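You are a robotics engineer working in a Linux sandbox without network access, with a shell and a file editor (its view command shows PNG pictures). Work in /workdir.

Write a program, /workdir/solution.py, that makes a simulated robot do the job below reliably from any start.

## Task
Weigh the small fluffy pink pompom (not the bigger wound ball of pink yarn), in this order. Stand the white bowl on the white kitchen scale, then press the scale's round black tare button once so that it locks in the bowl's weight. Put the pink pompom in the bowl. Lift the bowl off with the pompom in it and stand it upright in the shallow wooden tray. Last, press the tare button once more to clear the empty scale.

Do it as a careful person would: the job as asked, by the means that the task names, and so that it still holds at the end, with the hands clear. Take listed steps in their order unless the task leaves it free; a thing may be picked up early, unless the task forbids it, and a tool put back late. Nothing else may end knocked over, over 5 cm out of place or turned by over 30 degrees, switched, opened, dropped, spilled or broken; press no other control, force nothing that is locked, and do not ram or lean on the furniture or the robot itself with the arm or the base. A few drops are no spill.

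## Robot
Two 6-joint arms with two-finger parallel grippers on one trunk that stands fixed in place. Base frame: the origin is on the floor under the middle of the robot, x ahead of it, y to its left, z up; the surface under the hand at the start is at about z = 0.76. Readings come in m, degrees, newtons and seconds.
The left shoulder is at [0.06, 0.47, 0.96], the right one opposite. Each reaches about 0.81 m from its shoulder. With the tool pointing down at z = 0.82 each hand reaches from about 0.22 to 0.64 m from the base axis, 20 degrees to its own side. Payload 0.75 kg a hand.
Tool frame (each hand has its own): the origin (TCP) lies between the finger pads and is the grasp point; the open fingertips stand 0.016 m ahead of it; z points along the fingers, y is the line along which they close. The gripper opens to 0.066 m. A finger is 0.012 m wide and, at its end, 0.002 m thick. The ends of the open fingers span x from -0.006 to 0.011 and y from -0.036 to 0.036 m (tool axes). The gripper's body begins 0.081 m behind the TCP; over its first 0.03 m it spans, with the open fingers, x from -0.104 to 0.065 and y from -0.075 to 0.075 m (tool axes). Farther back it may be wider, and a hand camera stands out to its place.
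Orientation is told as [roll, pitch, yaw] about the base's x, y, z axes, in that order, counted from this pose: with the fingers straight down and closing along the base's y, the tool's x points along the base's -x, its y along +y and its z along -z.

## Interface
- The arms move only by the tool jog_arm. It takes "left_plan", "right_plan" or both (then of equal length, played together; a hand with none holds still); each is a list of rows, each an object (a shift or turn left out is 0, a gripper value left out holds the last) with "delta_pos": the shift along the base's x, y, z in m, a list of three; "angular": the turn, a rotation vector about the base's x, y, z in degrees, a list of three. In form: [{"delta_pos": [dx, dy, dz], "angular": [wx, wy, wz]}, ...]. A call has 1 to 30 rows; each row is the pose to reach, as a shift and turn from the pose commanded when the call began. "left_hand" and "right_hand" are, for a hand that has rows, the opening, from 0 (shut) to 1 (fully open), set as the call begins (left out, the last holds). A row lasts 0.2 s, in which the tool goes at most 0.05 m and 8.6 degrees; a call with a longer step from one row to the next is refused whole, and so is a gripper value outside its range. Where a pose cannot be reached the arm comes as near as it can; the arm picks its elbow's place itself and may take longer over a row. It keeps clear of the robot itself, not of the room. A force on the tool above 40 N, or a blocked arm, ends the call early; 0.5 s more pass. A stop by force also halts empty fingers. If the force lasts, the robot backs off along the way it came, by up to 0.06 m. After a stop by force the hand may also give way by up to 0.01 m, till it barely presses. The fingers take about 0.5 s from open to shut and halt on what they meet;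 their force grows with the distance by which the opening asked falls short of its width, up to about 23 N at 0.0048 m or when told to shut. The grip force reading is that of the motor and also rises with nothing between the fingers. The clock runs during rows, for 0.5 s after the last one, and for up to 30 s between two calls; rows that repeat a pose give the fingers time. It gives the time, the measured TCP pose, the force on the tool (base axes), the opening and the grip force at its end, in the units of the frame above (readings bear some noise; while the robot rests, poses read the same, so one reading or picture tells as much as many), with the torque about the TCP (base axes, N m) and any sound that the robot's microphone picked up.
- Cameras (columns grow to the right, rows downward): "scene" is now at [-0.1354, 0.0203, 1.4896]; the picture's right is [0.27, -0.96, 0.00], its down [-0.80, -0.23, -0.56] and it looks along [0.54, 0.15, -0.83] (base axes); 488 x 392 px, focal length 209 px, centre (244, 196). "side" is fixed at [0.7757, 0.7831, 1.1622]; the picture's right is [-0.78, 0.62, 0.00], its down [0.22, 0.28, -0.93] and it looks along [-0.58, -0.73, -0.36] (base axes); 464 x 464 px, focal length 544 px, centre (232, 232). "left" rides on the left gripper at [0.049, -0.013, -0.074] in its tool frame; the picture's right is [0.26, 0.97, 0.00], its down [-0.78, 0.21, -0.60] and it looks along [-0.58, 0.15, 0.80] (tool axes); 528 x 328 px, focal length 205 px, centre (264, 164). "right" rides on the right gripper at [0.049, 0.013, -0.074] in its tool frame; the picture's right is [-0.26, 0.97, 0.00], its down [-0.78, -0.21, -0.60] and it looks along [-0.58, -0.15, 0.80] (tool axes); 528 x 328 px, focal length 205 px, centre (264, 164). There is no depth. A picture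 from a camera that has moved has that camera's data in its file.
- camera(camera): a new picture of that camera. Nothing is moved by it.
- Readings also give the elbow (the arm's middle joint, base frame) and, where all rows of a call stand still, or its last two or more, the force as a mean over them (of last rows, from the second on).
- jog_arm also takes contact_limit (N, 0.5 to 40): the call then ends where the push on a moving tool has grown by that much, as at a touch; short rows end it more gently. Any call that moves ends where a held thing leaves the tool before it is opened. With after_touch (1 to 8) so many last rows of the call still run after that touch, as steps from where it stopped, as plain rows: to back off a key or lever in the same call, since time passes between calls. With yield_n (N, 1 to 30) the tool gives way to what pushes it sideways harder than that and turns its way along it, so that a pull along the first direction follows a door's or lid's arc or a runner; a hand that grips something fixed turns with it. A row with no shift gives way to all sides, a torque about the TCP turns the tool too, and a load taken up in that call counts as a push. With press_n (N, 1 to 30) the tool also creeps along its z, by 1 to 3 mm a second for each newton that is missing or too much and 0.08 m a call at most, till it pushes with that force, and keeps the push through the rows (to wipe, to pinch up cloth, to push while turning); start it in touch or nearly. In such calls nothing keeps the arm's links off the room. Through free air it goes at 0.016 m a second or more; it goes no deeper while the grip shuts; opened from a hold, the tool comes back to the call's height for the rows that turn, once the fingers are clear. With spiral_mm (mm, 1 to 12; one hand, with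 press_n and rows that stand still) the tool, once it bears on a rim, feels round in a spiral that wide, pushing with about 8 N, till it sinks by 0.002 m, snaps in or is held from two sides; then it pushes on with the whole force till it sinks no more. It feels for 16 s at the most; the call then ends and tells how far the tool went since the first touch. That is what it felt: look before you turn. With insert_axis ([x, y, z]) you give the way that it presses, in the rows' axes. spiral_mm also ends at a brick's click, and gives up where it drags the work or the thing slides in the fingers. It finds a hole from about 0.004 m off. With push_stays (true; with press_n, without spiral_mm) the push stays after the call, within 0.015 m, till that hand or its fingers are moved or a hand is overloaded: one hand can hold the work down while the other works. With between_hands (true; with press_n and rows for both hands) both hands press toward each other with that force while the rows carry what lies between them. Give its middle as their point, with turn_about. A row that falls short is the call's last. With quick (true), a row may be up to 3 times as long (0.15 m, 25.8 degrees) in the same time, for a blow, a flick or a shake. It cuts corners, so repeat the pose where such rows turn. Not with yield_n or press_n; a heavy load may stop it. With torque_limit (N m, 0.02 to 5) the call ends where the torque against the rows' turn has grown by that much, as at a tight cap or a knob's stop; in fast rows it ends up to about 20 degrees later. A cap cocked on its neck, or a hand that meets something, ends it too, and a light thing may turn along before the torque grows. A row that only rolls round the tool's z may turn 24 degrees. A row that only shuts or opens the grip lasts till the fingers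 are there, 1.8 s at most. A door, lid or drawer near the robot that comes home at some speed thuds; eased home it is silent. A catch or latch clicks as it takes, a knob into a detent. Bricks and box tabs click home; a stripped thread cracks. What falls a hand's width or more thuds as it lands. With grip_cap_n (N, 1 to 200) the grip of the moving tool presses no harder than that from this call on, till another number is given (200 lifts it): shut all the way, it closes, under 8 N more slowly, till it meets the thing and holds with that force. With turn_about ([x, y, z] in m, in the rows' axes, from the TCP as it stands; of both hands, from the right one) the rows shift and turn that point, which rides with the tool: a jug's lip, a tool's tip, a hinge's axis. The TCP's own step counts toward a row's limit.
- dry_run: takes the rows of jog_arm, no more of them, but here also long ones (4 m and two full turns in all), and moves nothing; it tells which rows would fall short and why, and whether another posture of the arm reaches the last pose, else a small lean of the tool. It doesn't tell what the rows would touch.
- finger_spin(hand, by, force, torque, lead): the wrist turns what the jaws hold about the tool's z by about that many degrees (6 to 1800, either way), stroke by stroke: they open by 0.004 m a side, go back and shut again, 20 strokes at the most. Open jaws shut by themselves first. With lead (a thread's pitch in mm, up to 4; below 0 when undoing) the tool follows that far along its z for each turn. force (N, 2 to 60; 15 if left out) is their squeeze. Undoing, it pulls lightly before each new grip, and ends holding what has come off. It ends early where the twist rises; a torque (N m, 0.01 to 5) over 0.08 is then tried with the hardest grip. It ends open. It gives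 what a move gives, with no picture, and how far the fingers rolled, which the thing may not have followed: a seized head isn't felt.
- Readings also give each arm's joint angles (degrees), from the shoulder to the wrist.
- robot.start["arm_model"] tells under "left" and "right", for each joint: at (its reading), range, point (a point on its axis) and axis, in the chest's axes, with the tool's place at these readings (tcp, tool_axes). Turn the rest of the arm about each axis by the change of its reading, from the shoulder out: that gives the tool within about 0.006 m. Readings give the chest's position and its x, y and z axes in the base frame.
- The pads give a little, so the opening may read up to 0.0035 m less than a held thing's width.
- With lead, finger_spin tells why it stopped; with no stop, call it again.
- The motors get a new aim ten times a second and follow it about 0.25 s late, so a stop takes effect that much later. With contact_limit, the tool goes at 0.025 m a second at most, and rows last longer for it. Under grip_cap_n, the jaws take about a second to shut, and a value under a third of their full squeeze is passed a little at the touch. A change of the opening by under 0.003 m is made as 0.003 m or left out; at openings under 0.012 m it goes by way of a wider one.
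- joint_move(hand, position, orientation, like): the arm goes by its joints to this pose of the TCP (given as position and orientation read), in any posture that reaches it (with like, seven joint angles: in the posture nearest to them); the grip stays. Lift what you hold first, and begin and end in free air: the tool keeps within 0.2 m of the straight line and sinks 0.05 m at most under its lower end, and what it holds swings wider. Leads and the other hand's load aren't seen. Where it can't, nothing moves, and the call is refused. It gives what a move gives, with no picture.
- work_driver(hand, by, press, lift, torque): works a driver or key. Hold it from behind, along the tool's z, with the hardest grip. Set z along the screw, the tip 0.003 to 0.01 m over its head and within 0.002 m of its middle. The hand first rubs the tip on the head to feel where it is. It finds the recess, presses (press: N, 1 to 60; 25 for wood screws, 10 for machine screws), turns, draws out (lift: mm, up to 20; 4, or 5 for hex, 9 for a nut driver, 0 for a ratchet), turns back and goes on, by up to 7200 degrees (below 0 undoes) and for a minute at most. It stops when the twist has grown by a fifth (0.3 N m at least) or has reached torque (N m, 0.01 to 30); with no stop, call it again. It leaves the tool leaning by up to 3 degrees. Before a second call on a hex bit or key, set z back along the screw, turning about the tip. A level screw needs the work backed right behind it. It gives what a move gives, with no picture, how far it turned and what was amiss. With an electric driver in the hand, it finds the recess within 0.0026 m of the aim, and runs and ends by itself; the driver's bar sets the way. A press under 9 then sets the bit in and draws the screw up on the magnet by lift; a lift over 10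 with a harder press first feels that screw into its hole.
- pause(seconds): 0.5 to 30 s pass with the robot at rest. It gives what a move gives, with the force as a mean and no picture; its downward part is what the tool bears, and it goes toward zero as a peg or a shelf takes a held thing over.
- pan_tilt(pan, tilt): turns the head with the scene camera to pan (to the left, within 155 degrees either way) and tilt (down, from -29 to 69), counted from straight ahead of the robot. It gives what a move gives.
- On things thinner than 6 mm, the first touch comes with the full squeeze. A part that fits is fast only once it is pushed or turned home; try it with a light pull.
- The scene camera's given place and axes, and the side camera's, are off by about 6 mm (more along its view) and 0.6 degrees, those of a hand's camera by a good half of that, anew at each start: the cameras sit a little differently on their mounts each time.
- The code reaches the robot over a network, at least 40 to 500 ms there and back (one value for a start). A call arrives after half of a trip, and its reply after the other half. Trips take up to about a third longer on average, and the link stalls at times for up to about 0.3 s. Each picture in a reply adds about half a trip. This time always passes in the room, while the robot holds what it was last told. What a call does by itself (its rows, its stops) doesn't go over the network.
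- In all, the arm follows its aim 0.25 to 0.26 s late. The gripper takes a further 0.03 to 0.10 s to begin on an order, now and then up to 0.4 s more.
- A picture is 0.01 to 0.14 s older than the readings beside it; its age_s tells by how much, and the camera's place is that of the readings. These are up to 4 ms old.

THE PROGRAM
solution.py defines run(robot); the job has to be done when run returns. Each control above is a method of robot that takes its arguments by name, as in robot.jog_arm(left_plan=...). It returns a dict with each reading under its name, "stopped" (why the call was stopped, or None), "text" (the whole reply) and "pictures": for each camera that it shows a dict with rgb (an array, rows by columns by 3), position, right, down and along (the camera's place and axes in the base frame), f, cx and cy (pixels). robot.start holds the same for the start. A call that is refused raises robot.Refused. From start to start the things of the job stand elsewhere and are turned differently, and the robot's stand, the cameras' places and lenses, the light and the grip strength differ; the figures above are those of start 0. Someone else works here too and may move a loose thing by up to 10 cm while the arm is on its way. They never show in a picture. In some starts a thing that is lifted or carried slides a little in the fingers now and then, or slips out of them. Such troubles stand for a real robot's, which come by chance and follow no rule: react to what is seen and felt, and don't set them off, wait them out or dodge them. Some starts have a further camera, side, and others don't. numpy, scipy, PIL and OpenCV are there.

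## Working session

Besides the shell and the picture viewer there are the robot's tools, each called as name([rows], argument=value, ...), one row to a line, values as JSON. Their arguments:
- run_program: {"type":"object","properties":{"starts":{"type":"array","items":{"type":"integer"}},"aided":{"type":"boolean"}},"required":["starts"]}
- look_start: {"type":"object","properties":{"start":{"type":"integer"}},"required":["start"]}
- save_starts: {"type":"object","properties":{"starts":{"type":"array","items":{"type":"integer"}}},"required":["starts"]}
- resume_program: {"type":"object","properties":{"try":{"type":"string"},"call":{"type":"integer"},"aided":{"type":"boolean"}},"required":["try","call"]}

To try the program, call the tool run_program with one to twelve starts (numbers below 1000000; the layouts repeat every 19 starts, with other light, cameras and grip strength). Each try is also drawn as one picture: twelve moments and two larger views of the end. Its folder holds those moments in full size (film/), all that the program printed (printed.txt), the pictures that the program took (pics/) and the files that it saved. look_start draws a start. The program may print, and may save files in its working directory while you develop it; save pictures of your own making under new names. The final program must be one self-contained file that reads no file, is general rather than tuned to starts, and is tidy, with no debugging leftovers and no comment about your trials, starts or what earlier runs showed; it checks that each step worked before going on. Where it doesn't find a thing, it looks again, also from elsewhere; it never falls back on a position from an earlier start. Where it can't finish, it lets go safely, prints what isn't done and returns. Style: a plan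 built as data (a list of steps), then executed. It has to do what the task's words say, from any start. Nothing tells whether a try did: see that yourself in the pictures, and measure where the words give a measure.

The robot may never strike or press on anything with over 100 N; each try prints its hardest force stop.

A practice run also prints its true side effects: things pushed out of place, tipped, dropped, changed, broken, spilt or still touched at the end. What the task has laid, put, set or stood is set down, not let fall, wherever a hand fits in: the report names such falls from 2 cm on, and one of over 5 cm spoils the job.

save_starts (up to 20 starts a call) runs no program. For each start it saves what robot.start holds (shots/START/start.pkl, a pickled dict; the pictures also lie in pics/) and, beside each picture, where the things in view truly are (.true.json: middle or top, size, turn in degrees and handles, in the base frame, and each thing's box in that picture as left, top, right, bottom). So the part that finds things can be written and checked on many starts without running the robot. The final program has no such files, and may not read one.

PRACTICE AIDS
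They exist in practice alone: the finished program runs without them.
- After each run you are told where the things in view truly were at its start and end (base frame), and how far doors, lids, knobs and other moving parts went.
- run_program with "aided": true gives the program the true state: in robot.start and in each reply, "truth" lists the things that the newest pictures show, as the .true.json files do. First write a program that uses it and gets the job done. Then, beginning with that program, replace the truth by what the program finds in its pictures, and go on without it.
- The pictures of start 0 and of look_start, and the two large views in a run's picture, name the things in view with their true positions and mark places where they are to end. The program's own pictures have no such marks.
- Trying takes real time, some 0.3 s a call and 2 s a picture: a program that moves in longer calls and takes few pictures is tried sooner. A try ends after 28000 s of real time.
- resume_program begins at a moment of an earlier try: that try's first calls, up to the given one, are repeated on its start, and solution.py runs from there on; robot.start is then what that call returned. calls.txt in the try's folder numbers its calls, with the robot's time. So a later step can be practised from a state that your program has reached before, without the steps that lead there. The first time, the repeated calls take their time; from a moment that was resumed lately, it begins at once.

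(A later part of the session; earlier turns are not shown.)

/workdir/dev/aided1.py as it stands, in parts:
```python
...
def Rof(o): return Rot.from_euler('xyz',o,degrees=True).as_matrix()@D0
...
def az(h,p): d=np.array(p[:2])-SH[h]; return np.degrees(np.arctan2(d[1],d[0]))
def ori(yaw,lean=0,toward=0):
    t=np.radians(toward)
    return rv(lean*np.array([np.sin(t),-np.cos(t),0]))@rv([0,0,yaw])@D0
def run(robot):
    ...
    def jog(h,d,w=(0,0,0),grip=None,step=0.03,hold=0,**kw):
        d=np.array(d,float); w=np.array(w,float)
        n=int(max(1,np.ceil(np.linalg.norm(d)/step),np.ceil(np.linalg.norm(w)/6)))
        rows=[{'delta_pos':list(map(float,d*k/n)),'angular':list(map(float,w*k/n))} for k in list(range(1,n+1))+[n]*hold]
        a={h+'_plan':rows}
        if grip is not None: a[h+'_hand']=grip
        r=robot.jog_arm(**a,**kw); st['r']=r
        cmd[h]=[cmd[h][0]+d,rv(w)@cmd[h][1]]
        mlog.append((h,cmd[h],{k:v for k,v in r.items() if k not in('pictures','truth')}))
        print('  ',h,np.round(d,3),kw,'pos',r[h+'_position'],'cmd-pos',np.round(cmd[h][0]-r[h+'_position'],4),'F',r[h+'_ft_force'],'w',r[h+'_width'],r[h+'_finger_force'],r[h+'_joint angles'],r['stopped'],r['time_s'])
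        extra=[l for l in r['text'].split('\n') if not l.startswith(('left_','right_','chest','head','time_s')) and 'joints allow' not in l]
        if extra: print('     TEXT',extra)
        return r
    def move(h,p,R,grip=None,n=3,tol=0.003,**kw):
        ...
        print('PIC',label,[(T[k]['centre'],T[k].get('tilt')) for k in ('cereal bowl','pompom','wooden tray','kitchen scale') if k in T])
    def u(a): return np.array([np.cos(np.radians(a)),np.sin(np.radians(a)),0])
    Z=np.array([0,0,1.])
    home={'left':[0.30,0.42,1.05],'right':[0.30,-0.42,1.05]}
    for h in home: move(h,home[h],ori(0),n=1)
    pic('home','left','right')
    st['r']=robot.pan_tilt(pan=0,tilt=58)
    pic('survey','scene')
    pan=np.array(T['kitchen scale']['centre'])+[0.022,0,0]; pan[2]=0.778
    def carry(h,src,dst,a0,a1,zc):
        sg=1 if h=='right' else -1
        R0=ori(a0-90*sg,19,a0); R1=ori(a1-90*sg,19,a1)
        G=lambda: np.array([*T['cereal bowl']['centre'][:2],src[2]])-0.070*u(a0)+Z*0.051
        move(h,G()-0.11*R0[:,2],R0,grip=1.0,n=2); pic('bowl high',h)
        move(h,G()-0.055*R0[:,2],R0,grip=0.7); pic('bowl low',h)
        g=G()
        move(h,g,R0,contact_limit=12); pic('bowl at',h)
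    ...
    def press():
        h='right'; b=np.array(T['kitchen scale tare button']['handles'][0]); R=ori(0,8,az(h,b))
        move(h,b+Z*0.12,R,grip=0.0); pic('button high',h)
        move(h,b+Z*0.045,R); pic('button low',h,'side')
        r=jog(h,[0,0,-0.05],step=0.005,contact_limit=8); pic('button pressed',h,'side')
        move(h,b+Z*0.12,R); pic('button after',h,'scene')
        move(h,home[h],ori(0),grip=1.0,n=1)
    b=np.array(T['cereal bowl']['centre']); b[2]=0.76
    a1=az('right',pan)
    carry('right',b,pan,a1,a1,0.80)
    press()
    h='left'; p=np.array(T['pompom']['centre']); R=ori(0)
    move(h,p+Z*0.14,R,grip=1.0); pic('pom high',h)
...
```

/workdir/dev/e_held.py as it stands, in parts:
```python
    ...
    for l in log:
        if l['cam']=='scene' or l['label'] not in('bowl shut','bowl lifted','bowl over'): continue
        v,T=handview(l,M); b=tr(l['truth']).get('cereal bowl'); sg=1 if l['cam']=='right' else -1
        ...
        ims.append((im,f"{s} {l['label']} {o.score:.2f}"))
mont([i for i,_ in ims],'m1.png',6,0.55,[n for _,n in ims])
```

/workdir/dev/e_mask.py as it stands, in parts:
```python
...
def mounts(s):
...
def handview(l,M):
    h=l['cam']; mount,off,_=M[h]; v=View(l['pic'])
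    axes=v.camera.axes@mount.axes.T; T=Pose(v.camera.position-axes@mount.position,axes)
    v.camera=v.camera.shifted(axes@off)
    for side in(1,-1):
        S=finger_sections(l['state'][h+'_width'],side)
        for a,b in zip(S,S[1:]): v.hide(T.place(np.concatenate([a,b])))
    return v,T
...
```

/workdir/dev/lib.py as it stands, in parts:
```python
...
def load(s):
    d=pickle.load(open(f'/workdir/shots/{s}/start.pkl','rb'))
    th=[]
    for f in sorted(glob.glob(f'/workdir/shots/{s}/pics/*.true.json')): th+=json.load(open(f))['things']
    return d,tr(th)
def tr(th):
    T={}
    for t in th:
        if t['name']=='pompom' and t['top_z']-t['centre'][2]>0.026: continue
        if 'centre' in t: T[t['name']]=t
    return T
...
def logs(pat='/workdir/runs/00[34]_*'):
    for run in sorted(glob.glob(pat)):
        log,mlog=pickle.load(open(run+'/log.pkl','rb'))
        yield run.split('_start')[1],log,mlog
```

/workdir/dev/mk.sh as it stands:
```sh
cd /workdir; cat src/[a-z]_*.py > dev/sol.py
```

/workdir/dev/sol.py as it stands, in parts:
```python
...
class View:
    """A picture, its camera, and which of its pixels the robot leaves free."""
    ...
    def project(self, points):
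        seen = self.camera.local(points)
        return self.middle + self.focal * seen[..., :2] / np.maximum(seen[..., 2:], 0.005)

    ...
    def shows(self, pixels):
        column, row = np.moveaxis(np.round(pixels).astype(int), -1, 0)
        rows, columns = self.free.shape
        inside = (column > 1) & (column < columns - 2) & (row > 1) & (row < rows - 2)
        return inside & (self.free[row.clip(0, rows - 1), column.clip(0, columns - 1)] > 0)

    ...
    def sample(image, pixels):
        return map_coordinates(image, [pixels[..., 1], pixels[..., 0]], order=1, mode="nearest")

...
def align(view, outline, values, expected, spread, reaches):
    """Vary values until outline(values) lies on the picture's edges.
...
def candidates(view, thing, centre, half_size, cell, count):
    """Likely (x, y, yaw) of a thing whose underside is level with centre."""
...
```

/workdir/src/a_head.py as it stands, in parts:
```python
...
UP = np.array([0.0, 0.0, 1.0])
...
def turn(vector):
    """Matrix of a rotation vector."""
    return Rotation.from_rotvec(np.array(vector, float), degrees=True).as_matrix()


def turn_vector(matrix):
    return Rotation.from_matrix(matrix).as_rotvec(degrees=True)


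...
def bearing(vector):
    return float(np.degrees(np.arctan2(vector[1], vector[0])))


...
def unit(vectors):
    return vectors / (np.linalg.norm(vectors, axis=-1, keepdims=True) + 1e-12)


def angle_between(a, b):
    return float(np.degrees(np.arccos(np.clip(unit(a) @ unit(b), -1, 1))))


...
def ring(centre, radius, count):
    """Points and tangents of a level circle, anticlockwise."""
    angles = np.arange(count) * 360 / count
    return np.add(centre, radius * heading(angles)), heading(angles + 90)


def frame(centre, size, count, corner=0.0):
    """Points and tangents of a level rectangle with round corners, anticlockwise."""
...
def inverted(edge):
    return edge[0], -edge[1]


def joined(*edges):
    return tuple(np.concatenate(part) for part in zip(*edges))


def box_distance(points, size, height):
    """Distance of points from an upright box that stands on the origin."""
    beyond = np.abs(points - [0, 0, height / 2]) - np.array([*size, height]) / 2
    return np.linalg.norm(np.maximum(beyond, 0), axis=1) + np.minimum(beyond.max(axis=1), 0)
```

View /workdir/dev/m1.png

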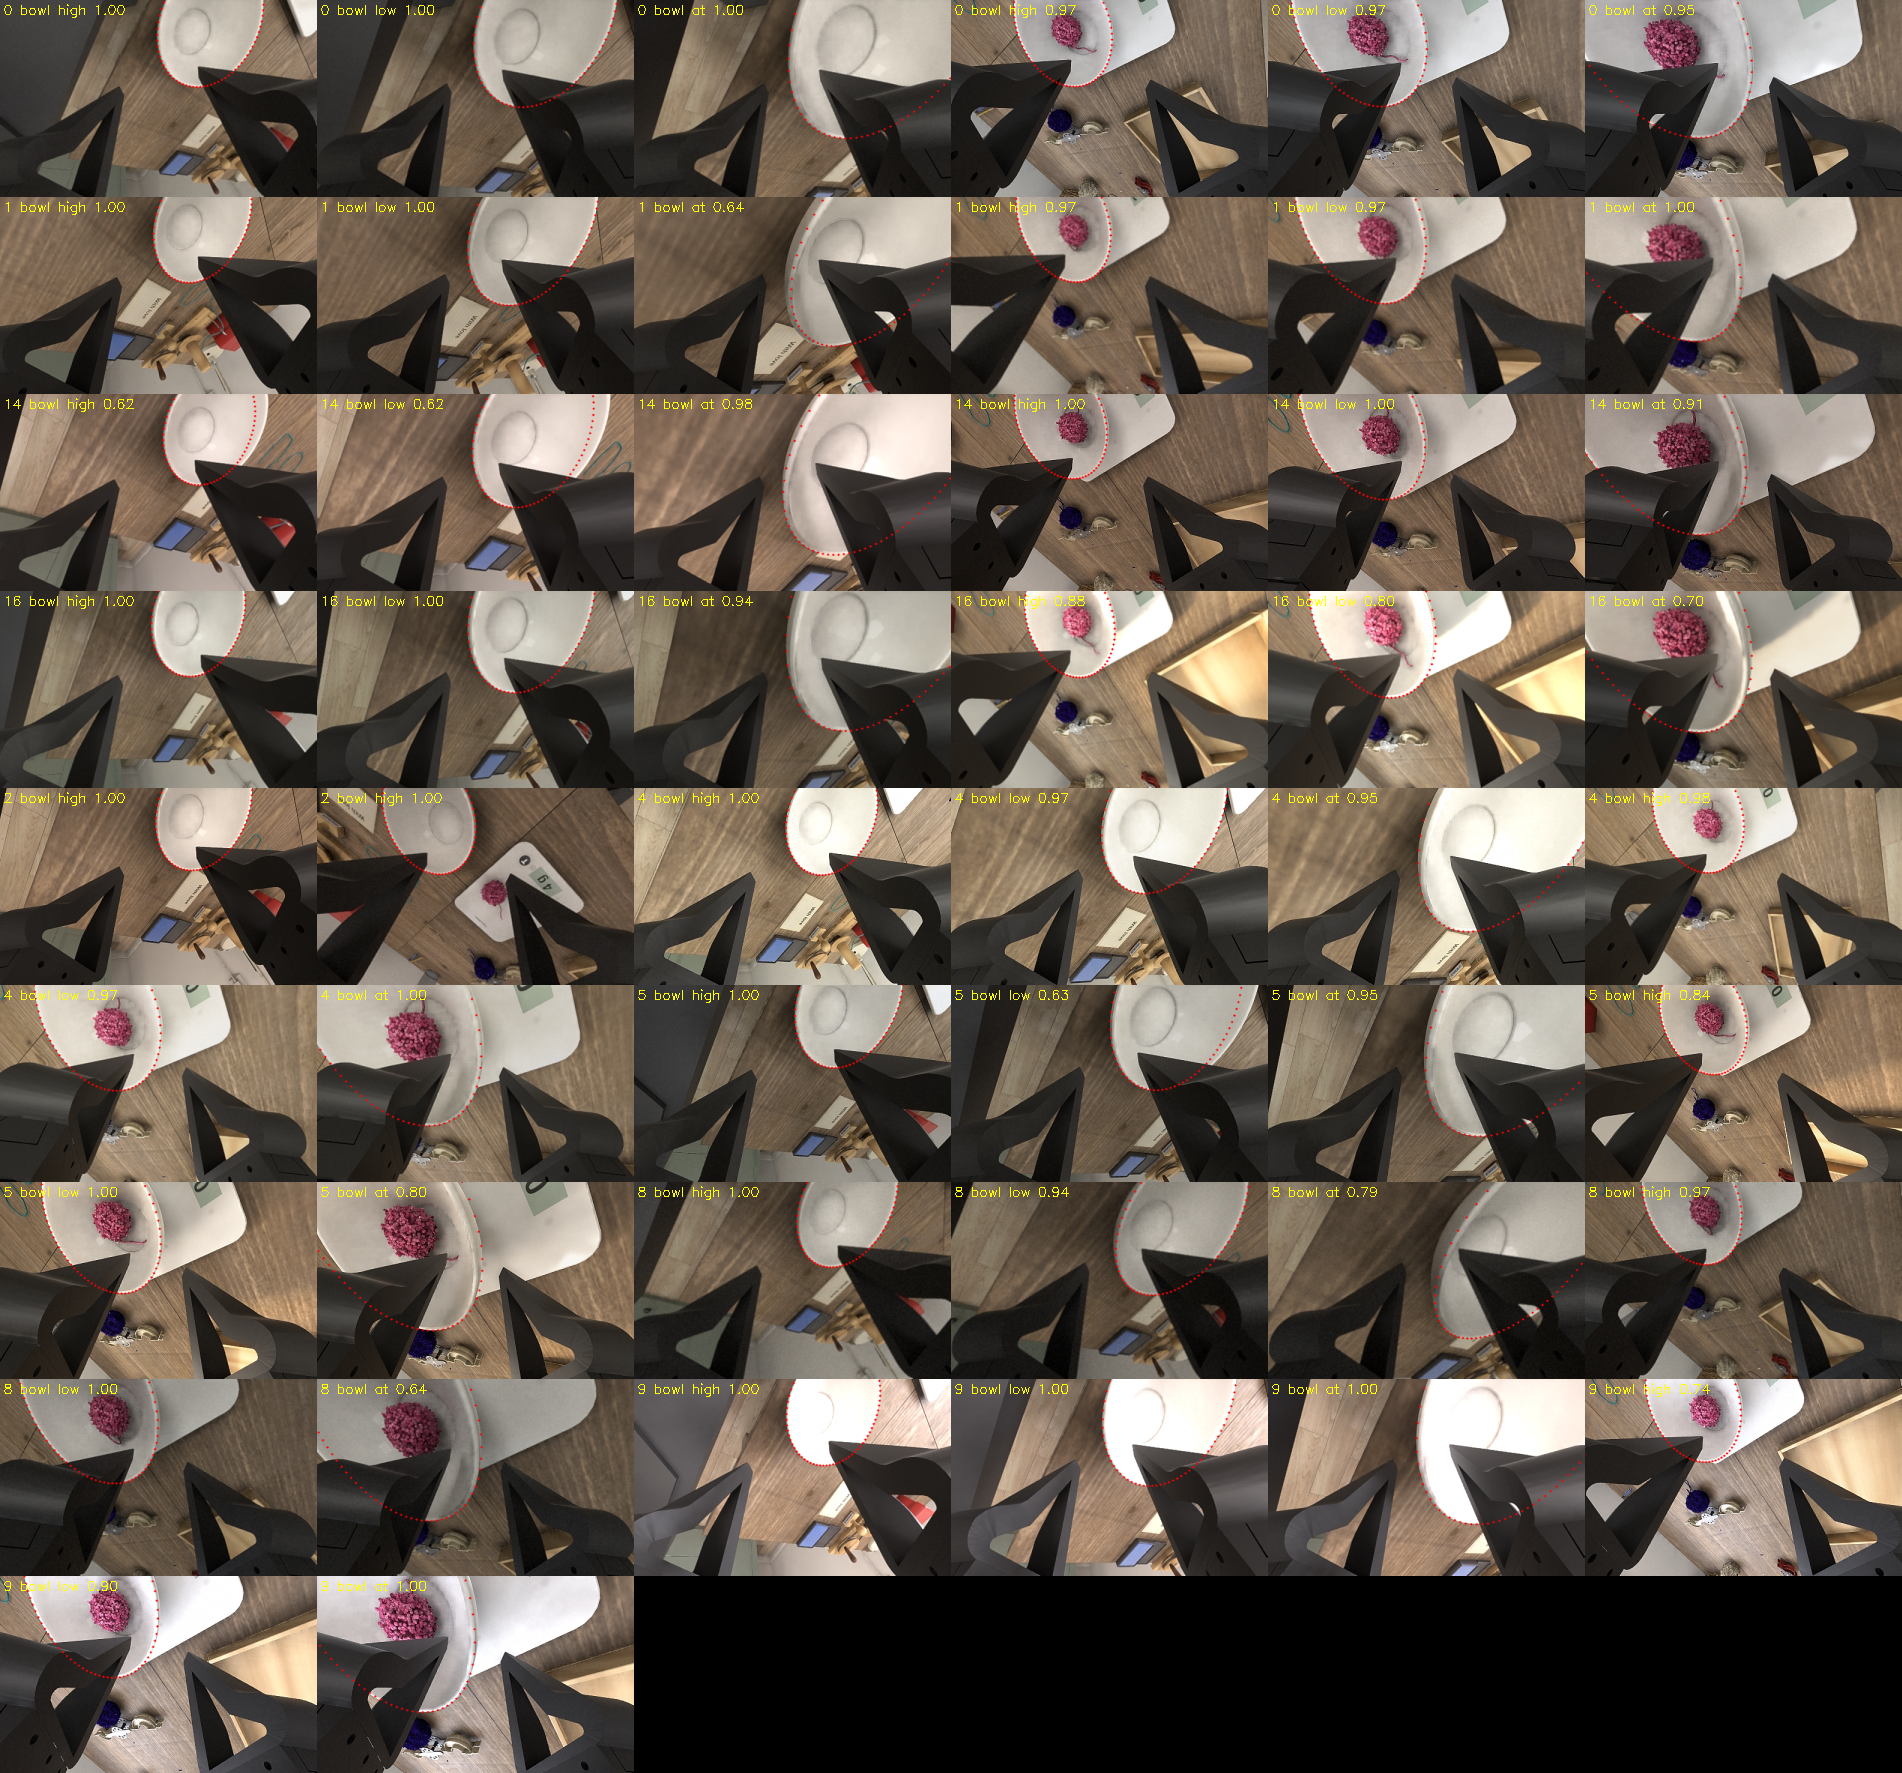

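```bash
cd /workdir/dev; sed -i "s/if l\['cam'\]=='scene' or/if l['cam'] in('scene','side') or/" e_held.py e_hand.py; sed -i "s/('bowl shut','bowl lifted','bowl over')/('bowl lifted','bowl over')/; s/'m1.png',6,0.55/'m1.png',8,0.42/" e_held.py; python e_held.py
```

```text
0 r bowl lifted  | [ -7.  -1. -11.] [-1.  8.] 1.00 e=[2. 5. 4.] | [ -8.  -0. -10.] [-1.  9.] 0.75 e=[1. 5. 5.] 9
0 r bowl over    | [ -7.  -0. -10.] [-1.  8.] 1.00 e=[2. 5. 4.] | [-8.  0. -8.] [-0.  9.] 0.74 e=[1. 6. 6.] 9
0 l bowl lifted  | [-2. -0. -6.] [-0.  5.] 1.00 e=[-3.  1.  3.] | [-0.  2. -8.] [1. 3.] 0.63 e=[-1.  3.  0.] 3
0 l bowl over    | [-3.  1. -6.] [0. 5.] 1.00 e=[-2. -2.  3.] | [-0.  3. -9.] [1. 4.] 0.68 e=[-0. -0.  1.] 3
1 r bowl lifted  | [-1. -5.  0.] [-6.  0.] 1.00 e=[ -3. -13.   0.] | [-3. -3.  2.] [-5.  1.] 0.75 e=[ -4. -11.   2.] 10
1 r bowl over    | [ 0. -5.  1.] [-7.  0.] 1.00 e=[ -3. -15.  -2.] | [-2. -3.  3.] [-6.  2.] 0.75 e=[ -5. -13.   1.] 10
1 l bowl lifted  | [-1. -0. -2.] [-2.  2.] 0.93 e=[-1.  6.  1.] | [ 0.  2. -3.] [-1.  2.] 0.54 e=[-0.  7. -0.] 1
1 l bowl over    | [-1.  0. -2.] [-1.  2.] 1.00 e=[1. 4. 4.] | [ 1.  2. -4.] [-1.  1.] 0.47 e=[2. 6. 2.] 2
14 r bowl lifted  | [ -3. -10.  -0.] [-8.  2.] 1.00 e=[  1. -11.   6.] | [-5. -7.  3.] [-6.  4.] 0.76 e=[-0. -9.  9.] 9
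14 r bowl over    | [ -2. -10.  -0.] [-7.  3.] 1.00 e=[ 3. -0.  6.] | [-6. -8.  3.] [-6.  4.] 0.80 e=[1. 1. 9.] 11
14 l bowl lifted  | [-1.  2. -1.] [-0.  2.] 1.00 e=[3. 4. 3.] | [-2.  1.  0.] [-1.  3.] 0.70 e=[1. 3. 5.] 3
14 l bowl over    | [-2.  1. -2.] [-0.  1.] 1.00 e=[-0.  5.  2.] | [-1.  1. -1.] [-1.  2.] 0.67 e=[1. 6. 3.] 4
16 r bowl lifted  | [-3.  2. -6.] [-1.  3.] 1.00 e=[-2.  3. -6.] | [-4.  3. -4.] [-0.  3.] 0.69 e=[-3.  3. -4.] 2
16 r bowl over    | [-1.  1. -4.] [-0.  4.] 1.00 e=[-1. -2. -4.] | [-4.  3. -4.] [-0.  3.] 0.65 e=[-4. -1. -4.] 3
16 l bowl lifted  | [-2. -0. -4.] [-1.  3.] 0.92 e=[-4.  8. -2.] | [-1. -1. -4.] [-1.  3.] 0.54 e=[-3.  7. -2.] 1
16 l bowl over    | [-1. -3. -4.] [-0.  3.] 0.88 e=[-0. -2.  2.] | [-1. -2. -4.] [-1.  3.] 0.45 e=[-1. -0.  2.] 3
4 r bowl lifted  | [-1. -1. -1.] [1. 2.] 1.00 e=[-2. -3. -3.] | [-3. -1.  0.] [2. 3.] 0.77 e=[-3. -3. -2.] 1
4 r bowl over    | [-1. -1. -0.] [1. 2.] 1.00 e=[-2. -5. -4.] | [-2. -1.  1.] [2. 2.] 0.79 e=[-3. -5. -3.] 1
4 l bowl lifted  | [ 1. -1. -1.] [2. 1.] 0.94 e=[ 2. -3. -0.] | [-1. -2.  0.] [2. 2.] 0.56 e=[ 1. -4.  1.] 2
4 l bowl over    | [ 1. -1. -1.] [2. 1.] 1.00 e=[ 1. -3. -2.] | [ 1. -1. -1.] [2. 1.] 0.59 e=[ 1. -3. -2.] 1
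5 r bowl lifted  | [-1. -1. -1.] [-1.  1.] 1.00 e=[4. 1. 6.] | [-4.  1.  2.] [-1.  3.] 0.78 e=[2. 3. 9.] 6
5 r bowl over    | [-1. -1. -1.] [-1.  2.] 1.00 e=[5. 4. 6.] | [-4.  1.  1.] [-0.  3.] 0.69 e=[3. 5. 9.] 6
5 l bowl lifted  | [ 0. -1. -4.] [0. 3.] 1.00 e=[-1.  6. -5.] | [-3. -1. -4.] [1. 2.] 0.63 e=[-4.  6. -5.] 1
5 l bowl over    | [-2.  1. -3.] [-1.  3.] 0.94 e=[3. 2. 3.] | [-0. -1. -4.] [-1.  4.] 0.64 e=[5. 0. 3.] 4
8 r bowl lifted  | [ 0. -4.  1.] [-6.  0.] 1.00 e=[  2. -13.   4.] | [-2. -3.  3.] [-6.  2.] 0.73 e=[  0. -13.   6.] 10
8 r bowl over    | [ 0. -5.  2.] [-6.  0.] 0.91 e=[ -3. -15.  -0.] | [-2. -3.  4.] [-6.  1.] 0.70 e=[ -4. -14.   1.] 11
8 l bowl lifted  | [ 0. -4. -1.] [-0.  0.] 1.00 e=[ 3. -2.  5.] | [-1. -6.  1.] [-1.  1.] 0.72 e=[ 2. -3.  6.] 3
8 l bowl over    | [ 1. -4. -1.] [0. 0.] 1.00 e=[1. 7. 3.] | [-1. -5. -0.] [-0.  0.] 0.58 e=[-1.  6.  4.] 4
9 r bowl lifted  | [-2. -1. -3.] [-2.  2.] 1.00 e=[1. 1. 0.] | [-3. -1. -1.] [-1.  4.] 0.75 e=[0. 0. 2.] 3
9 r bowl over    | [-1. -2. -2.] [-2.  3.] 1.00 e=[3. 1. 2.] | [-4. -0. -1.] [-2.  3.] 0.74 e=[1. 3. 3.] 4
9 l bowl lifted  | [ 1. -2.  0.] [ 1. -0.] 1.00 e=[1. 2. 2.] | [ 2. -3.  1.] [-1. -1.] 0.65 e=[2. 1. 2.] 0
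9 l bowl over    | [ 1. -3. -2.] [1. 1.] 1.00 e=[-0.  1. -0.] | [ 1. -4. -1.] [0. 1.] 0.58 e=[-0.  1.  0.] 0
```

```bash
cd /workdir; cat > src/b_things.py <<'E'


# ---------------------------------------------------------------- the things
# Each has its origin in the middle of its underside. Its edges are points with
# tangents that have the brighter side on their left, seen from above.

class Scale:
    name = "scale"
    size, height = (0.22, 0.17), 0.018
    yaws, least_score = range(0, 360, 6), 0.72
    seat, seat_play = np.array([0.022, 0.0, height]), (0.025, 0.025)
    button = np.array([-0.086, -0.055, height + 0.003])
    display, display_size = np.array([-0.086, 0.0, height]), (0.024, 0.060)
    edges = joined(frame([0, 0, height - 0.001], size, 56, corner=0.02),
                   inverted(frame(display, display_size, 18)),
                   inverted(ring(button - 0.001 * UP, 0.009, 10)))

    def distance(self, points):
        return box_distance(points, self.size, self.height)


class Panel:
    """The scale's end with the display and the button, which the bowl leaves free."""
    name = "scale's button"
    height = Scale.height
    yaws, least_score = range(0, 360, 6), 0.65
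    edges = tuple(part[Scale.edges[0][:, 0] < -0.03] for part in Scale.edges)


class Tray:
    name = "tray"
    size, inside, height = (0.26, 0.17), (0.244, 0.154), 0.03
    yaws, least_score = range(0, 180, 4), 0.7
    seat, seat_play = np.array([0.0, 0.0, 0.004]), (0.055, 0.02)
    edges = joined(frame([0, 0, height], size, 56), inverted(frame([0, 0, height], inside, 40)))

    def distance(self, points):
        hollow = box_distance(points - self.seat, self.inside, 1.0)
        return np.maximum(box_distance(points, self.size, self.height), -hollow)


class Bowl:
    name = "bowl"
    radius, height, floor = 0.075, 0.068, 0.008
    yaws, least_score = (0,), 0.55
    edges = ring([0, 0, height - 0.0015], radius, 72)
    profile = ((0.075, 0.066), (0.0735, 0.057), (0.0705, 0.047), (0.066, 0.037),
               (0.059, 0.027), (0.049, 0.017), (0.032, 0.0))
    hull = np.concatenate([ring([0, 0, z], r, 36)[0] for r, z in profile])

    def distance(self, points):
        return np.linalg.norm(points[:, None] - self.hull, axis=2).min(axis=1)


class Pompom:
    name = "pompom"
    radius = 0.02

    def distance(self, points):
        return np.linalg.norm(points - self.radius * UP, axis=1) - self.radius


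SCALE, PANEL, TRAY, BOWL, POMPOM = Scale(), Panel(), Tray(), Bowl(), Pompom()


def finger_edges(width):
    """Outline of the open fingers as the hand's camera sees it, in the tool frame."""
    edges = []
    for side in (1, -1):
        top, inner = np.array([[0.0083, side * width / 2, 0.016], [-0.0017, side * width / 2, 0.016]])
        for start, way, span, sense in ((top, [0.205, side * 0.43, -1], 0.028, side),
                                        (inner, [-0.345, side * 0.091, -1], 0.04, -side),
                                        (inner, [1, 0, 0], 0.008, side)):
            points = start + np.linspace(0.002, span, 10)[:, None] * way
            edges.append((points, np.tile(sense * unit(np.array(way, float)), (10, 1))))
    return joined(*edges)


def finger_sections(width, side):
    """Corners of one finger's cross sections from its tip back, in the tool frame."""
    sections = ((0.016, (-0.002, 0.0085), 0.002), (-0.014, (-0.013, 0.0145), 0.014),
                (-0.028, (-0.018, 0.02), 0.022), (-0.044, (-0.023, 0.023), 0.028),
                (-0.068, (-0.03, 0.023), 0.031))
    return np.array([[(x, side * (width / 2 + y), z) for x, y in product(xs, (0, thickness))]
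                     for z, xs, thickness in sections])
E
cat >> src/a_head.py <<'E'


@dataclass
class Pose:
    position: np.ndarray
    axes: np.ndarray = field(default_factory=lambda: np.eye(3))

    def place(self, points):
        return np.asarray(points) @ self.axes.T + self.position

    def local(self, points):
        return (np.asarray(points) - self.position) @ self.axes

    def shifted(self, shift):
        return replace(self, position=self.position + shift)

    def turned(self, matrix, pivot):
        return Pose(matrix @ (self.position - pivot) + pivot, matrix @ self.axes)

    def __matmul__(self, inner):
        return Pose(self.place(inner.position), self.axes @ inner.axes)

    @property
    def inverse(self):
        return Pose(self.local(np.zeros(3)), self.axes.T)

    @property
    def tilt(self):
        return angle_between(self.axes[:, 2], UP)
E
cat > src/d_fit.py <<'E'


@dataclass
class Sighting:
    """Where a thing stands, and the turn by which it looks tilted from that."""
    pose: Pose
    slant: np.ndarray
    score: float
    visible: float

    @property
    def merit(self):
        return (self.score - 0.4) * self.visible


def fit(view, thing, guess, spread, reaches, pivot=None, tries=1):
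    """The best fit of a thing's outline from several starting points round a guess.

    The spread is that of its level place, height, yaw and slant. The slant is a
    turn about the pivot (the TCP, whose tilt is read badly) or about the thing.
    """
    def posed(values):
        return Pose(values[:3], turn(values[3] * UP) @ guess.axes), turn([*values[4:], 0])

    def outline(values):
        pose, slant = posed(values)
        pose = pose.turned(slant, pose.position if pivot is None else pivot)
        return pose.place(thing.edges[0]), thing.edges[1] @ pose.axes.T

    expected, spread = np.array([*guess.position, 0, 0, 0]), np.take(spread, [0, 0, 1, 2, 3, 3])
    scatter = np.random.default_rng(0).normal(size=(tries, 6)) * spread * [0.4, 0.4, 1, 0.4, 1, 1]
    scatter[0] = 0
    results = [align(view, outline, expected + offset, expected, spread, reaches) for offset in scatter]
    return max((Sighting(*posed(values), *quality) for values, *quality in results), key=lambda s: s.merit)


def pink_balls(view):
    """Direction and distance of each pink patch, taken as a ball of the pompom's size."""
    red, green, blue = np.log(cv2.GaussianBlur(view.rgb, (0, 0), 1.0) + 8).transpose(2, 0, 1)
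    pink = (red - green > 0.4) & (blue - green > 0.12) & (red > blue) & (red > 3.4)
    pink = cv2.morphologyEx(pink.astype(np.uint8), cv2.MORPH_CLOSE, np.ones((3, 3)))
    count, labels = cv2.connectedComponents(pink)
    balls = []
    for label in range(1, count):
        patch = (labels == label).astype(np.uint8)
        depth = cv2.distanceTransform(patch, cv2.DIST_L2, 5)
        if depth.max() < 1.9:
            continue
        core = (depth > 0.4 * depth.max()).astype(np.uint8)
        without_tail = patch & (cv2.distanceTransform(1 - core, cv2.DIST_L2, 5) <= 0.4 * depth.max() + 1)
        rays = view.rays(np.argwhere(without_tail)[:, ::-1])
        solid_angles = (rays @ view.camera.axes[:, 2]) ** 3 / view.focal ** 2
        balls.append((unit(solid_angles @ rays), POMPOM.radius / np.sqrt(solid_angles.sum() / np.pi)))
    return balls


def text_width(view, scale):
    """How wide the text on the scale's display is, or None where it doesn't show."""
    across, along = np.linspace(-0.008, 0.008, 17), np.linspace(-0.0285, 0.0285, 58)
    grid = np.stack(np.meshgrid(across, along, [0.0], indexing="ij"), -1)[:, :, 0] + SCALE.display
    pixels = view.project(scale.place(grid))
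    shade = view.sample(view.shade, pixels)
    darkness = np.percentile(shade, 75) - shade.min(axis=0)
    if not view.shows(pixels).all() or darkness.max() < 0.15:
        return None
    return float(np.ptp(along[darkness > 0.5 * np.percentile(darkness, 90)]))
E
bash dev/mk.sh; cat > dev/e_btn.py <<'E'
from e_mask import *
import time
for s,log,_ in logs():
    M=mounts(s)
    for l in log:
        if l['cam'] not in('left','right') or l['label'] not in('button high','button low','button after'): continue
        v,T=handview(l,M); tt=tr(l['truth']); b=tt['kitchen scale']; c=np.array([*b['centre'][:2],.76]); t=time.time()
        g=c+np.random.default_rng(int(s)).normal(size=3)*[.012,.012,0]
        yaw=b['yaw']+90; 
        import copy; P=copy.copy(PANEL); P.yaws=[yaw+1.5]
        out=[fit(v,PANEL,Pose(np.array([x,y,.76]),turn(w*UP)),(.015,.006,4,3.5),(10,7,5,3,2,1.5,1.5),T.position,5) for x,y,w in candidates(v,P,g,(.04,.04),.003,3)]
        o=max(out,key=lambda o:o.merit); bt=np.array(tt['kitchen scale tare button']['handles'][0]) if 'kitchen scale tare button' in tt else np.zeros(3)
        w=text_width(v,o.pose.turned(o.slant,T.position))
        print(s,l['label'][7:],np.round((o.pose.place(SCALE.button)-bt)*1000,1),np.round(turn_vector(o.slant),1)[:2],'yaw %.1f'%((bearing(o.pose.axes[:,0])-yaw+180)%360-180),'s %.2f v %.2f'%(o.score,o.visible),w and round(w*1000),round(time.time()-t,1))
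E
cat > dev/e_pom.py <<'E'
from e_mask import *
for s,log,_ in logs():
    M=mounts(s); line=s
    for l in log:
        if l['cam']=='side' or l['label'] not in('pom high','pom low','pom at','survey','end','pom left'): continue
        v=View(l['pic']) if l['cam']=='scene' else handview(l,M)[0]; tt=tr(l['truth'])
        if 'pompom' not in tt: continue
        c=np.array(tt['pompom']['centre']); B=pink_balls(v); line+='\n  %s %s:'%(l['cam'],l['label'])
        for ray,d in B:
            k=(c[2]-v.camera.position[2])/ray[2]; p=v.camera.position+k*ray
            line+=' %s %.2f'%(np.round((p-c)[:2]*1000),d/k)
    print(line)
E
cd dev; python e_btn.py; python e_pom.py | paste -s -d' ' | sed 's/  */ /g; s/ \([0-9]*\) scene survey/\n\1 survey/g'
```

```text
0 high [-1.8  4.5  0.4] [-0.5 -1.8] yaw 1.9 s 1.00 v 0.98 47 0.1
0 low [-2.2  3.4 -2. ] [ 0.1 -2.2] yaw 1.7 s 0.86 v 0.88 48 0.1
0 after [-0.7  4.  -0.4] [-0.1 -1.5] yaw 2.0 s 1.00 v 0.98 28 0.1
0 high [-0.1  3.7 -0.4] [ 0.  -1.3] yaw 2.0 s 1.00 v 0.98 48 0.1
0 low [-1.8  3.6 -1.9] [ 0.3 -2.2] yaw 1.6 s 0.90 v 0.86 48 0.1
0 after [-1.   3.7 -0.4] [-0.1 -1.7] yaw 2.0 s 1.00 v 0.98 28 0.1
1 high [-3.3 -7.6  1.5] [0.8 2.5] yaw -2.4 s 1.00 v 0.94 48 0.1
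1 low [ 2.2 -8.9  1.5] [0.9 3.5] yaw -3.6 s 0.84 v 0.90 48 0.1
1 after [-2.9 -8.2  1.5] [1.  2.6] yaw -2.5 s 1.00 v 0.94 48 0.1
1 high [-3.2 -8.2  1.4] [0.9 2.5] yaw -2.4 s 1.00 v 0.92 28 0.1
1 low [-0.3 -8.9  1.7] [0.5 0.9] yaw -3.1 s 0.83 v 0.86 28 0.2
1 after [-2.2 -7.6  2.6] [0.8 2.9] yaw -2.1 s 1.00 v 0.94 28 0.1
14 high [-7.5  5.6  2.2] [ 3.8 -0.2] yaw -1.4 s 1.00 v 0.92 48 0.1
14 low [-4.4  4.6  2.1] [4.  0.2] yaw -2.2 s 0.89 v 0.94 48 0.1
14 after [-6.8  5.2  2.9] [3.8 0.2] yaw -1.3 s 1.00 v 0.90 28 0.1
14 high [-6.4  5.7  2.8] [3.7 0.5] yaw -1.4 s 1.00 v 0.90 48 0.1
14 low [-5.4  5.   2.8] [ 3.4 -0.5] yaw -1.8 s 0.93 v 0.94 48 0.1
14 after [-6.2  6.3  3.4] [3.5 0.5] yaw -1.3 s 1.00 v 0.90 28 0.1
16 high [ 2.8 -4.3 -1.2] [-2.8 -0.9] yaw 1.4 s 1.00 v 1.00 48 0.1
16 low [ 2.6 -3.4 -1.1] [-2.4 -0.6] yaw 1.4 s 0.93 v 0.90 48 0.1
16 after [ 2.9 -4.9 -0.8] [-2.6 -0.9] yaw 1.5 s 1.00 v 1.00 28 0.1
16 high [ 2.1 -4.1 -0.1] [-2.8 -1. ] yaw 1.7 s 1.00 v 0.98 48 0.1
16 low [ 2.7 -3.2 -1.5] [-2.4 -0.5] yaw 1.3 s 0.93 v 0.88 48 0.2
16 after [ 2.7 -3.9  0.4] [-2.9 -0.6] yaw 1.6 s 1.00 v 0.98 28 0.1
2 high [-3.2 -4.1  2.3] [0.5 1.1] yaw -1.8 s 1.00 v 0.96 28 0.1
2 low [ 0.3 -4.8  2.7] [0.6 1.7] yaw -2.4 s 0.84 v 0.92 28 0.1
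2 after [-3.3 -4.2  2.4] [0.5 1.1] yaw -1.7 s 1.00 v 0.94 28 0.1
2 high [-3.4 -4.4  1.7] [0.6 0.9] yaw -1.7 s 1.00 v 0.94 29 0.1
2 low [ 0.2 -4.8  2.6] [0.6 1.8] yaw -2.4 s 0.88 v 0.86 29 0.2
2 after [-2.9 -4.3  2.5] [0.4 1.3] yaw -1.6 s 1.00 v 0.94 28 0.3
4 high [ 0.1 -2.7 -2.1] [-2.1 -0.4] yaw -2.6 s 1.00 v 1.00 48 0.1
4 low [ 1.4 -3.4 -2.6] [-1.9 -0.1] yaw -2.6 s 0.98 v 0.90 47 0.1
4 after [ 0.4 -2.6 -2.8] [-2.  -0.1] yaw -2.6 s 1.00 v 1.00 28 0.1
4 high [ 0.5 -2.9 -2.9] [-1.8 -0.3] yaw -2.5 s 1.00 v 1.00 48 0.1
4 low [ 1.5 -3.1 -2.6] [-1.9 -0.1] yaw -2.7 s 0.96 v 0.92 49 0.1
4 after [ 0.7 -3.1 -2.5] [-1.9 -0. ] yaw -2.5 s 1.00 v 1.00 28 0.1
5 high [-3.9  6.1  3.7] [ 2.8 -0.5] yaw 1.3 s 1.00 v 0.90 48 0.1
5 low [-3.2  5.7  3.4] [ 3.1 -0.5] yaw 1.0 s 0.90 v 0.80 48 0.1
5 after [-4.   5.2  3.7] [ 3.2 -0.6] yaw 1.3 s 1.00 v 0.90 28 0.1
5 high [-4.   5.7  3.3] [ 3.  -0.4] yaw 1.3 s 1.00 v 0.90 48 0.1
5 low [-3.3  5.9  3.8] [ 2.9 -0.4] yaw 1.0 s 0.93 v 0.86 48 0.1
5 after [-3.   5.7  3.4] [ 2.9 -0.3] yaw 1.4 s 1.00 v 0.90 28 0.1
8 high [-6.  -2.4 -0.7] [1.9 1.8] yaw -5.4 s 1.00 v 0.96 48 0.1
8 low [-2.  -6.3 -1.4] [1.9 0.8] yaw -6.3 s 0.84 v 0.92 48 0.1
8 after [-5.7 -2.   0.3] [1.6 1.8] yaw -5.1 s 1.00 v 0.96 48 0.1
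8 high [-6.5 -2.  -0.2] [1.5 1.4] yaw -5.1 s 1.00 v 0.96 28 0.1
8 low [-1.3 -6.1 -1.3] [1.8 1.4] yaw -6.0 s 0.87 v 0.94 27 0.2
8 after [-7.5 -1.9 -0.4] [1.8 1.2] yaw -5.5 s 1.00 v 0.96 28 0.2
9 high [0.3 1.9 0.1] [-0.6 -1.9] yaw -0.6 s 1.00 v 0.98 48 0.2
9 low [-1.   2.3  0.1] [-0.5 -2.1] yaw -0.5 s 0.88 v 0.88 47 0.2
9 after [0.2 1.4 0.1] [-0.5 -1.9] yaw -0.4 s 0.93 v 1.00 28 0.1
9 high [1.3 2.2 0.4] [-0.8 -1.4] yaw -0.5 s 1.00 v 0.98 48 0.1
9 low [-1.4  2.5  0.5] [-0.9 -2.4] yaw -0.0 s 0.98 v 0.86 49 0.1
9 after [-0.1  2.  -0.3] [-0.7 -2.1] yaw -0.5 s 0.98 v 1.00 28 0.1
0 scene survey: [685. 798.] 1.44 [ 8. 12.] 1.01 left pom high: [2. 3.] 0.84 left pom low: [1. 2.] 0.85 left pom at: [-0. 1.] 0.86 left pom left: [1. 3.] 0.87 scene pom left: [571. 906.] 0.78 [ 9. 11.] 1.06 scene end: [ 6. 13.] 1.10
1 survey: [ 7. -5.] 1.18 left pom high: [-1. 2.] 0.85 left pom low: [0. 1.] 0.86 left pom at: [-0. 1.] 0.87 left pom left: [-0. 2.] 0.88 scene pom left: [582. 848.] 1.01 [ 6. -5.] 1.28 scene end: [ 9. -7.] 1.10
14 survey: [25. -6.] 1.21 left pom high: [ 0. -5.] 0.85 left pom low: [ 0. -3.] 0.86 left pom at: [-0. -2.] 0.87 left pom left: [ 0. -3.] 0.85 scene pom left: [617. 876.] 1.04 [24. -5.] 1.25 scene end: [25. -4.] 1.11
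16 survey: [671. 727.] 1.17 [ 9. -13.] 1.26 left pom high: [-5. 3.] 0.97 left pom low: [-2. 5.] 0.94 left pom at: [-1. 5.] 0.95 left pom left: [0. 7.] 0.93 scene pom left: [595. 861.] 0.91 [ 6. -9.] 1.25 scene end: [775. 603.] 1.56 [ 5. -13.] 1.09
2 survey: [628. 721.] 1.19 [-9. -2.] 1.04 left pom high: [4. 4.] 0.86 left pom low: [2. 1.] 0.86 left pom at: [-1. -1.] 0.88 left pom left: [2. 3.] 0.88 scene pom left: [604. 910.] 0.88 [-7. -0.] 1.24 scene end: [603. 894.] 1.32 [-8. -1.] 1.17
4 survey: [-5. 4.] 1.01 left pom high: [4. 1.] 0.87 left pom low: [ 2. -0.] 0.87 left pom at: [-0. -1.] 0.88 left pom left: [ 2. -0.] 0.88 scene pom left: [586. 869.] 0.87 [-6. 5.] 1.07 scene end: [-1. 7.] 0.98
5 survey: [626. 677.] 1.80 [ -0. -16.] 1.03 left pom high: [-3. 7.] 0.87 left pom low: [0. 6.] 0.88 left pom at: [2. 5.] 0.89 left pom left: [0. 8.] 0.88 scene pom left: [560. 840.] 0.92 [ -3. -14.] 1.05 scene end: [694. 456.] 1.83 [ 2. -18.] 1.06
8 survey: [656. 741.] 1.07 [-2. 4.] 0.92 left pom high: [ -2. -11.] 0.84 left pom low: [-1. -8.] 0.85 left pom at: [-2. -5.] 0.86 left pom left: [-1. -7.] 0.85 scene pom left: [584. 864.] 0.76 [-3. 4.] 0.96 scene end: [694. 516.] 1.09 [-2. 7.] 0.95
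9 survey: [658. 722.] 1.23 [15. -6.] 0.94 left pom high: [ 5. -0.] 0.84 left pom low: [ 1. -2.] 0.87 left pom at: [-1. -4.] 0.89 left pom left: [ 3. -2.] 0.85 scene pom left: [586. 864.] 0.75 [15. -5.] 1.00 scene end: [749. 590.] 1.18 [10. -5.] 0.98
```

```bash
cd /workdir; python - <<'E'
import pickle,numpy as np
d=pickle.load(open('shots/0/start.pkl','rb'))
for j in d['arm_model']['right']['joints'] if 'joints' in d['arm_model']['right'] else d['arm_model']['right']: print(j)
E
python - <<'E'
s=open('/workdir/dev/aided1.py').read()
i=s.index("    pan=np.array(T['kitchen scale']")
s=s[:i]+'''    h='right'
    def dry(p,R):
        r=st['r']; d=np.array(p)-np.array(r[h+'_position']); w=Rot.from_matrix(R@Rof(r[h+'_orientation']).T).as_rotvec(degrees=True)
        o=robot.dry_run(right_plan=[{'delta_pos':list(map(float,d)),'angular':list(map(float,w))}])
        print('DRY',p,{k:v for k,v in o.items() if k not in('truth','pictures')})
    dry([.4,-.1,.85],ori(0)); dry([.6,.2,.85],ori(0)); dry([.2,-.4,.81],ori(-60,19,30)); dry([.12,-.2,.8],ori(0))
    b=np.array(T['kitchen scale tare button']['handles'][0]); R=ori(0,8,az(h,b))
    move(h,b+Z*0.12,R,grip=0.0); move(h,b+Z*0.045,R)
    rows=[{'delta_pos':[0,0,-0.005*k]} for k in range(1,11)]+[{'delta_pos':[0,0,-0.05+0.015*k]} for k in range(1,4)]
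    r=robot.jog_arm(right_plan=rows,contact_limit=8,after_touch=3); print(r['text'].replace('left_','l').split('right_position')[-1],r['stopped'])
'''
open('/workdir/solution.py','w').write(s.replace("print('  ',h,np.round(d,3)","0 and print('  ',h,np.round(d,3)"))
E
```

```text
at
range
point
axis
slides
tcp
tool_axes
```

run_program(starts=[0], aided=true)

```text
start 0: the program ran to its end; ended at 22 s after 16 calls; force stops 0; side effects: none; picture: runs/005_start0/film.png
truly, at the start (base frame, m): cereal bowl middle [0.302, -0.178, 0.794], turned -94.0 degrees; kitchen scale pan top [0.448, 0.05, 0.778], turned -90.0 degrees; kitchen scale tare button middle [0.344, -0.005, 0.779], slid to -0.0 (shut 0.0, open 0.002); pompom middle [0.424, 0.197, 0.78]; bowl top [0.302, -0.178, 0.768], turned -94.0 degrees; wooden tray top [0.369, 0.368, 0.763], turned 101.0 degrees; kitchen scale middle [0.43, 0.05, 0.769], turned -90.0 degrees; pompom tie middle [0.479, 0.197, 0.764]; wooden tray middle [0.369, 0.368, 0.775], turned 101.0 degrees
truly, at the end (base frame, m): cereal bowl middle [0.302, -0.178, 0.794], turned -94.0 degrees; kitchen scale pan top [0.448, 0.05, 0.778], turned -90.0 degrees; kitchen scale tare button middle [0.344, -0.005, 0.779], slid to -0.0 (shut 0.0, open 0.002); pompom middle [0.424, 0.197, 0.78]; bowl top [0.302, -0.178, 0.768], turned -94.0 degrees; wooden tray top [0.369, 0.368, 0.763], turned 101.0 degrees; kitchen scale middle [0.43, 0.05, 0.769], turned -90.0 degrees; pompom tie middle [0.479, 0.197, 0.764]; wooden tray middle [0.369, 0.368, 0.775], turned 101.0 degrees; cream second upper arch middle [0.589, 0.26, 0.781], turned to 168.0 degrees (shut 0.0, open 180.0); cream second lower arch middle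 [0.589, 0.26, 0.772], turned to 168.0 degrees (shut 0.0, open 180.0); pompom hanging loop middle [0.675, 0.149, 0.765]; loose yarn middle [0.657, -0.221, 0.773]; pompom middle [0.659, 0.198, 0.786]; pompom maker half middle [0.55, 0.56, 0.785], turned -78.0 degrees; red first upper arch middle [0.544, 0.555, 0.782], turned to 0.0 degrees (shut 0.0, open 180.0)
truly, parts that move: kitchen scale tare button slides from 0 (shut) to 2 (open) mm: -0 at the start, -0 to -0 on the way, -0 at the end; red first upper arch turns from 0 (shut) to 180 (open) degrees: 0 at the start, 0 to 0 on the way, 0 at the end; red first lower arch turns from 0 (shut) to 180 (open) degrees: 0 at the start, 0 to 0 on the way, 0 at the end; cream second upper arch turns from 0 (shut) to 180 (open) degrees: 168 at the start, 168 to 168 on the way, 168 at the end; cream second lower arch turns from 0 (shut) to 180 (open) degrees: 168 at the start, 168 to 168 on the way, 168 at the end
<class 'list'>
left to [0.3  0.42 1.05]
right to [ 0.3  -0.42  1.05]
PIC home [([0.302, -0.178, 0.794], 0), ([0.424, 0.197, 0.78], None), ([0.369, 0.368, 0.775], 0), ([0.43, 0.05, 0.769], 0)]
PIC survey [([0.302, -0.178, 0.794], 0), ([0.424, 0.197, 0.78], None), ([0.369, 0.368, 0.775], 0), ([0.43, 0.05, 0.769], 0)]
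DRY [0.4, -0.1, 0.85] {'stopped': None, 'text': 'every row is in reach', 'every row is in reach': ''}
DRY [0.6, 0.2, 0.85] {'stopped': None, 'text': 'right hand would fall short: row 1 (row 1: the arm is stretched; short by 0.299 m and 0.0 degrees; no clear posture reaches the last pose from here)', 'right hand would fall short': 'row 1 (row 1: the arm is stretched; short by 0.299 m and 0.0 degrees; no clear posture reaches the last pose from here)'}
DRY [0.2, -0.4, 0.81] {'stopped': None, 'text': "right hand would fall short: row 1 (row 1: the arm would meet the robot's body; short by 0.063 m and 15.0 degrees; no clear posture reaches the last pose from here)", 'right hand would fall short': "row 1 (row 1: the arm would meet the robot's body; short by 0.063 m and 15.0 degrees; no clear posture reaches the last pose from here)"}
DRY [0.12, -0.2, 0.8] {'stopped': None, 'text': "right hand would fall short: row 1 (row 1: the arm would meet the robot's body; short by 0.074 m and 0.0 degrees; no clear posture reaches the last pose from here)", 'right hand would fall short': "row 1 (row 1: the arm would meet the robot's body; short by 0.074 m and 0.0 degrees; no clear posture reaches the last pose from here)"}
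right to [ 0.344 -0.005  0.901]
right to [ 0.344 -0.005  0.826]
: [0.3429, -0.0093, 0.8202]
right_orientation: [5.5, -3.1, -0.2]
right_ft_force: [-1.3, -0.3, -8.4]
right_torque: [0.33, -0.1, -0.02]
right_width: 0.0
right_finger_force: 17.7
right_joint angles: [58.4, 42.1, 0.0, 72.2, 0.3, 59.3, 58.2]
right_elbow: [0.1891, -0.2612, 1.1429]
right joints allow a turn about the tool's z of: [110.0, -230.0]
a touch in row 10; it went on from row 11
chest position: [-0.0001, -0.0002, 0.96]
chest axes: [[1.0, 0.0, 0.0], [0.0, 1.0, 0.0], [0.0, 0.0, 1.0]]
head pan, tilt: [0.1, 58.0]
heard: click None
```

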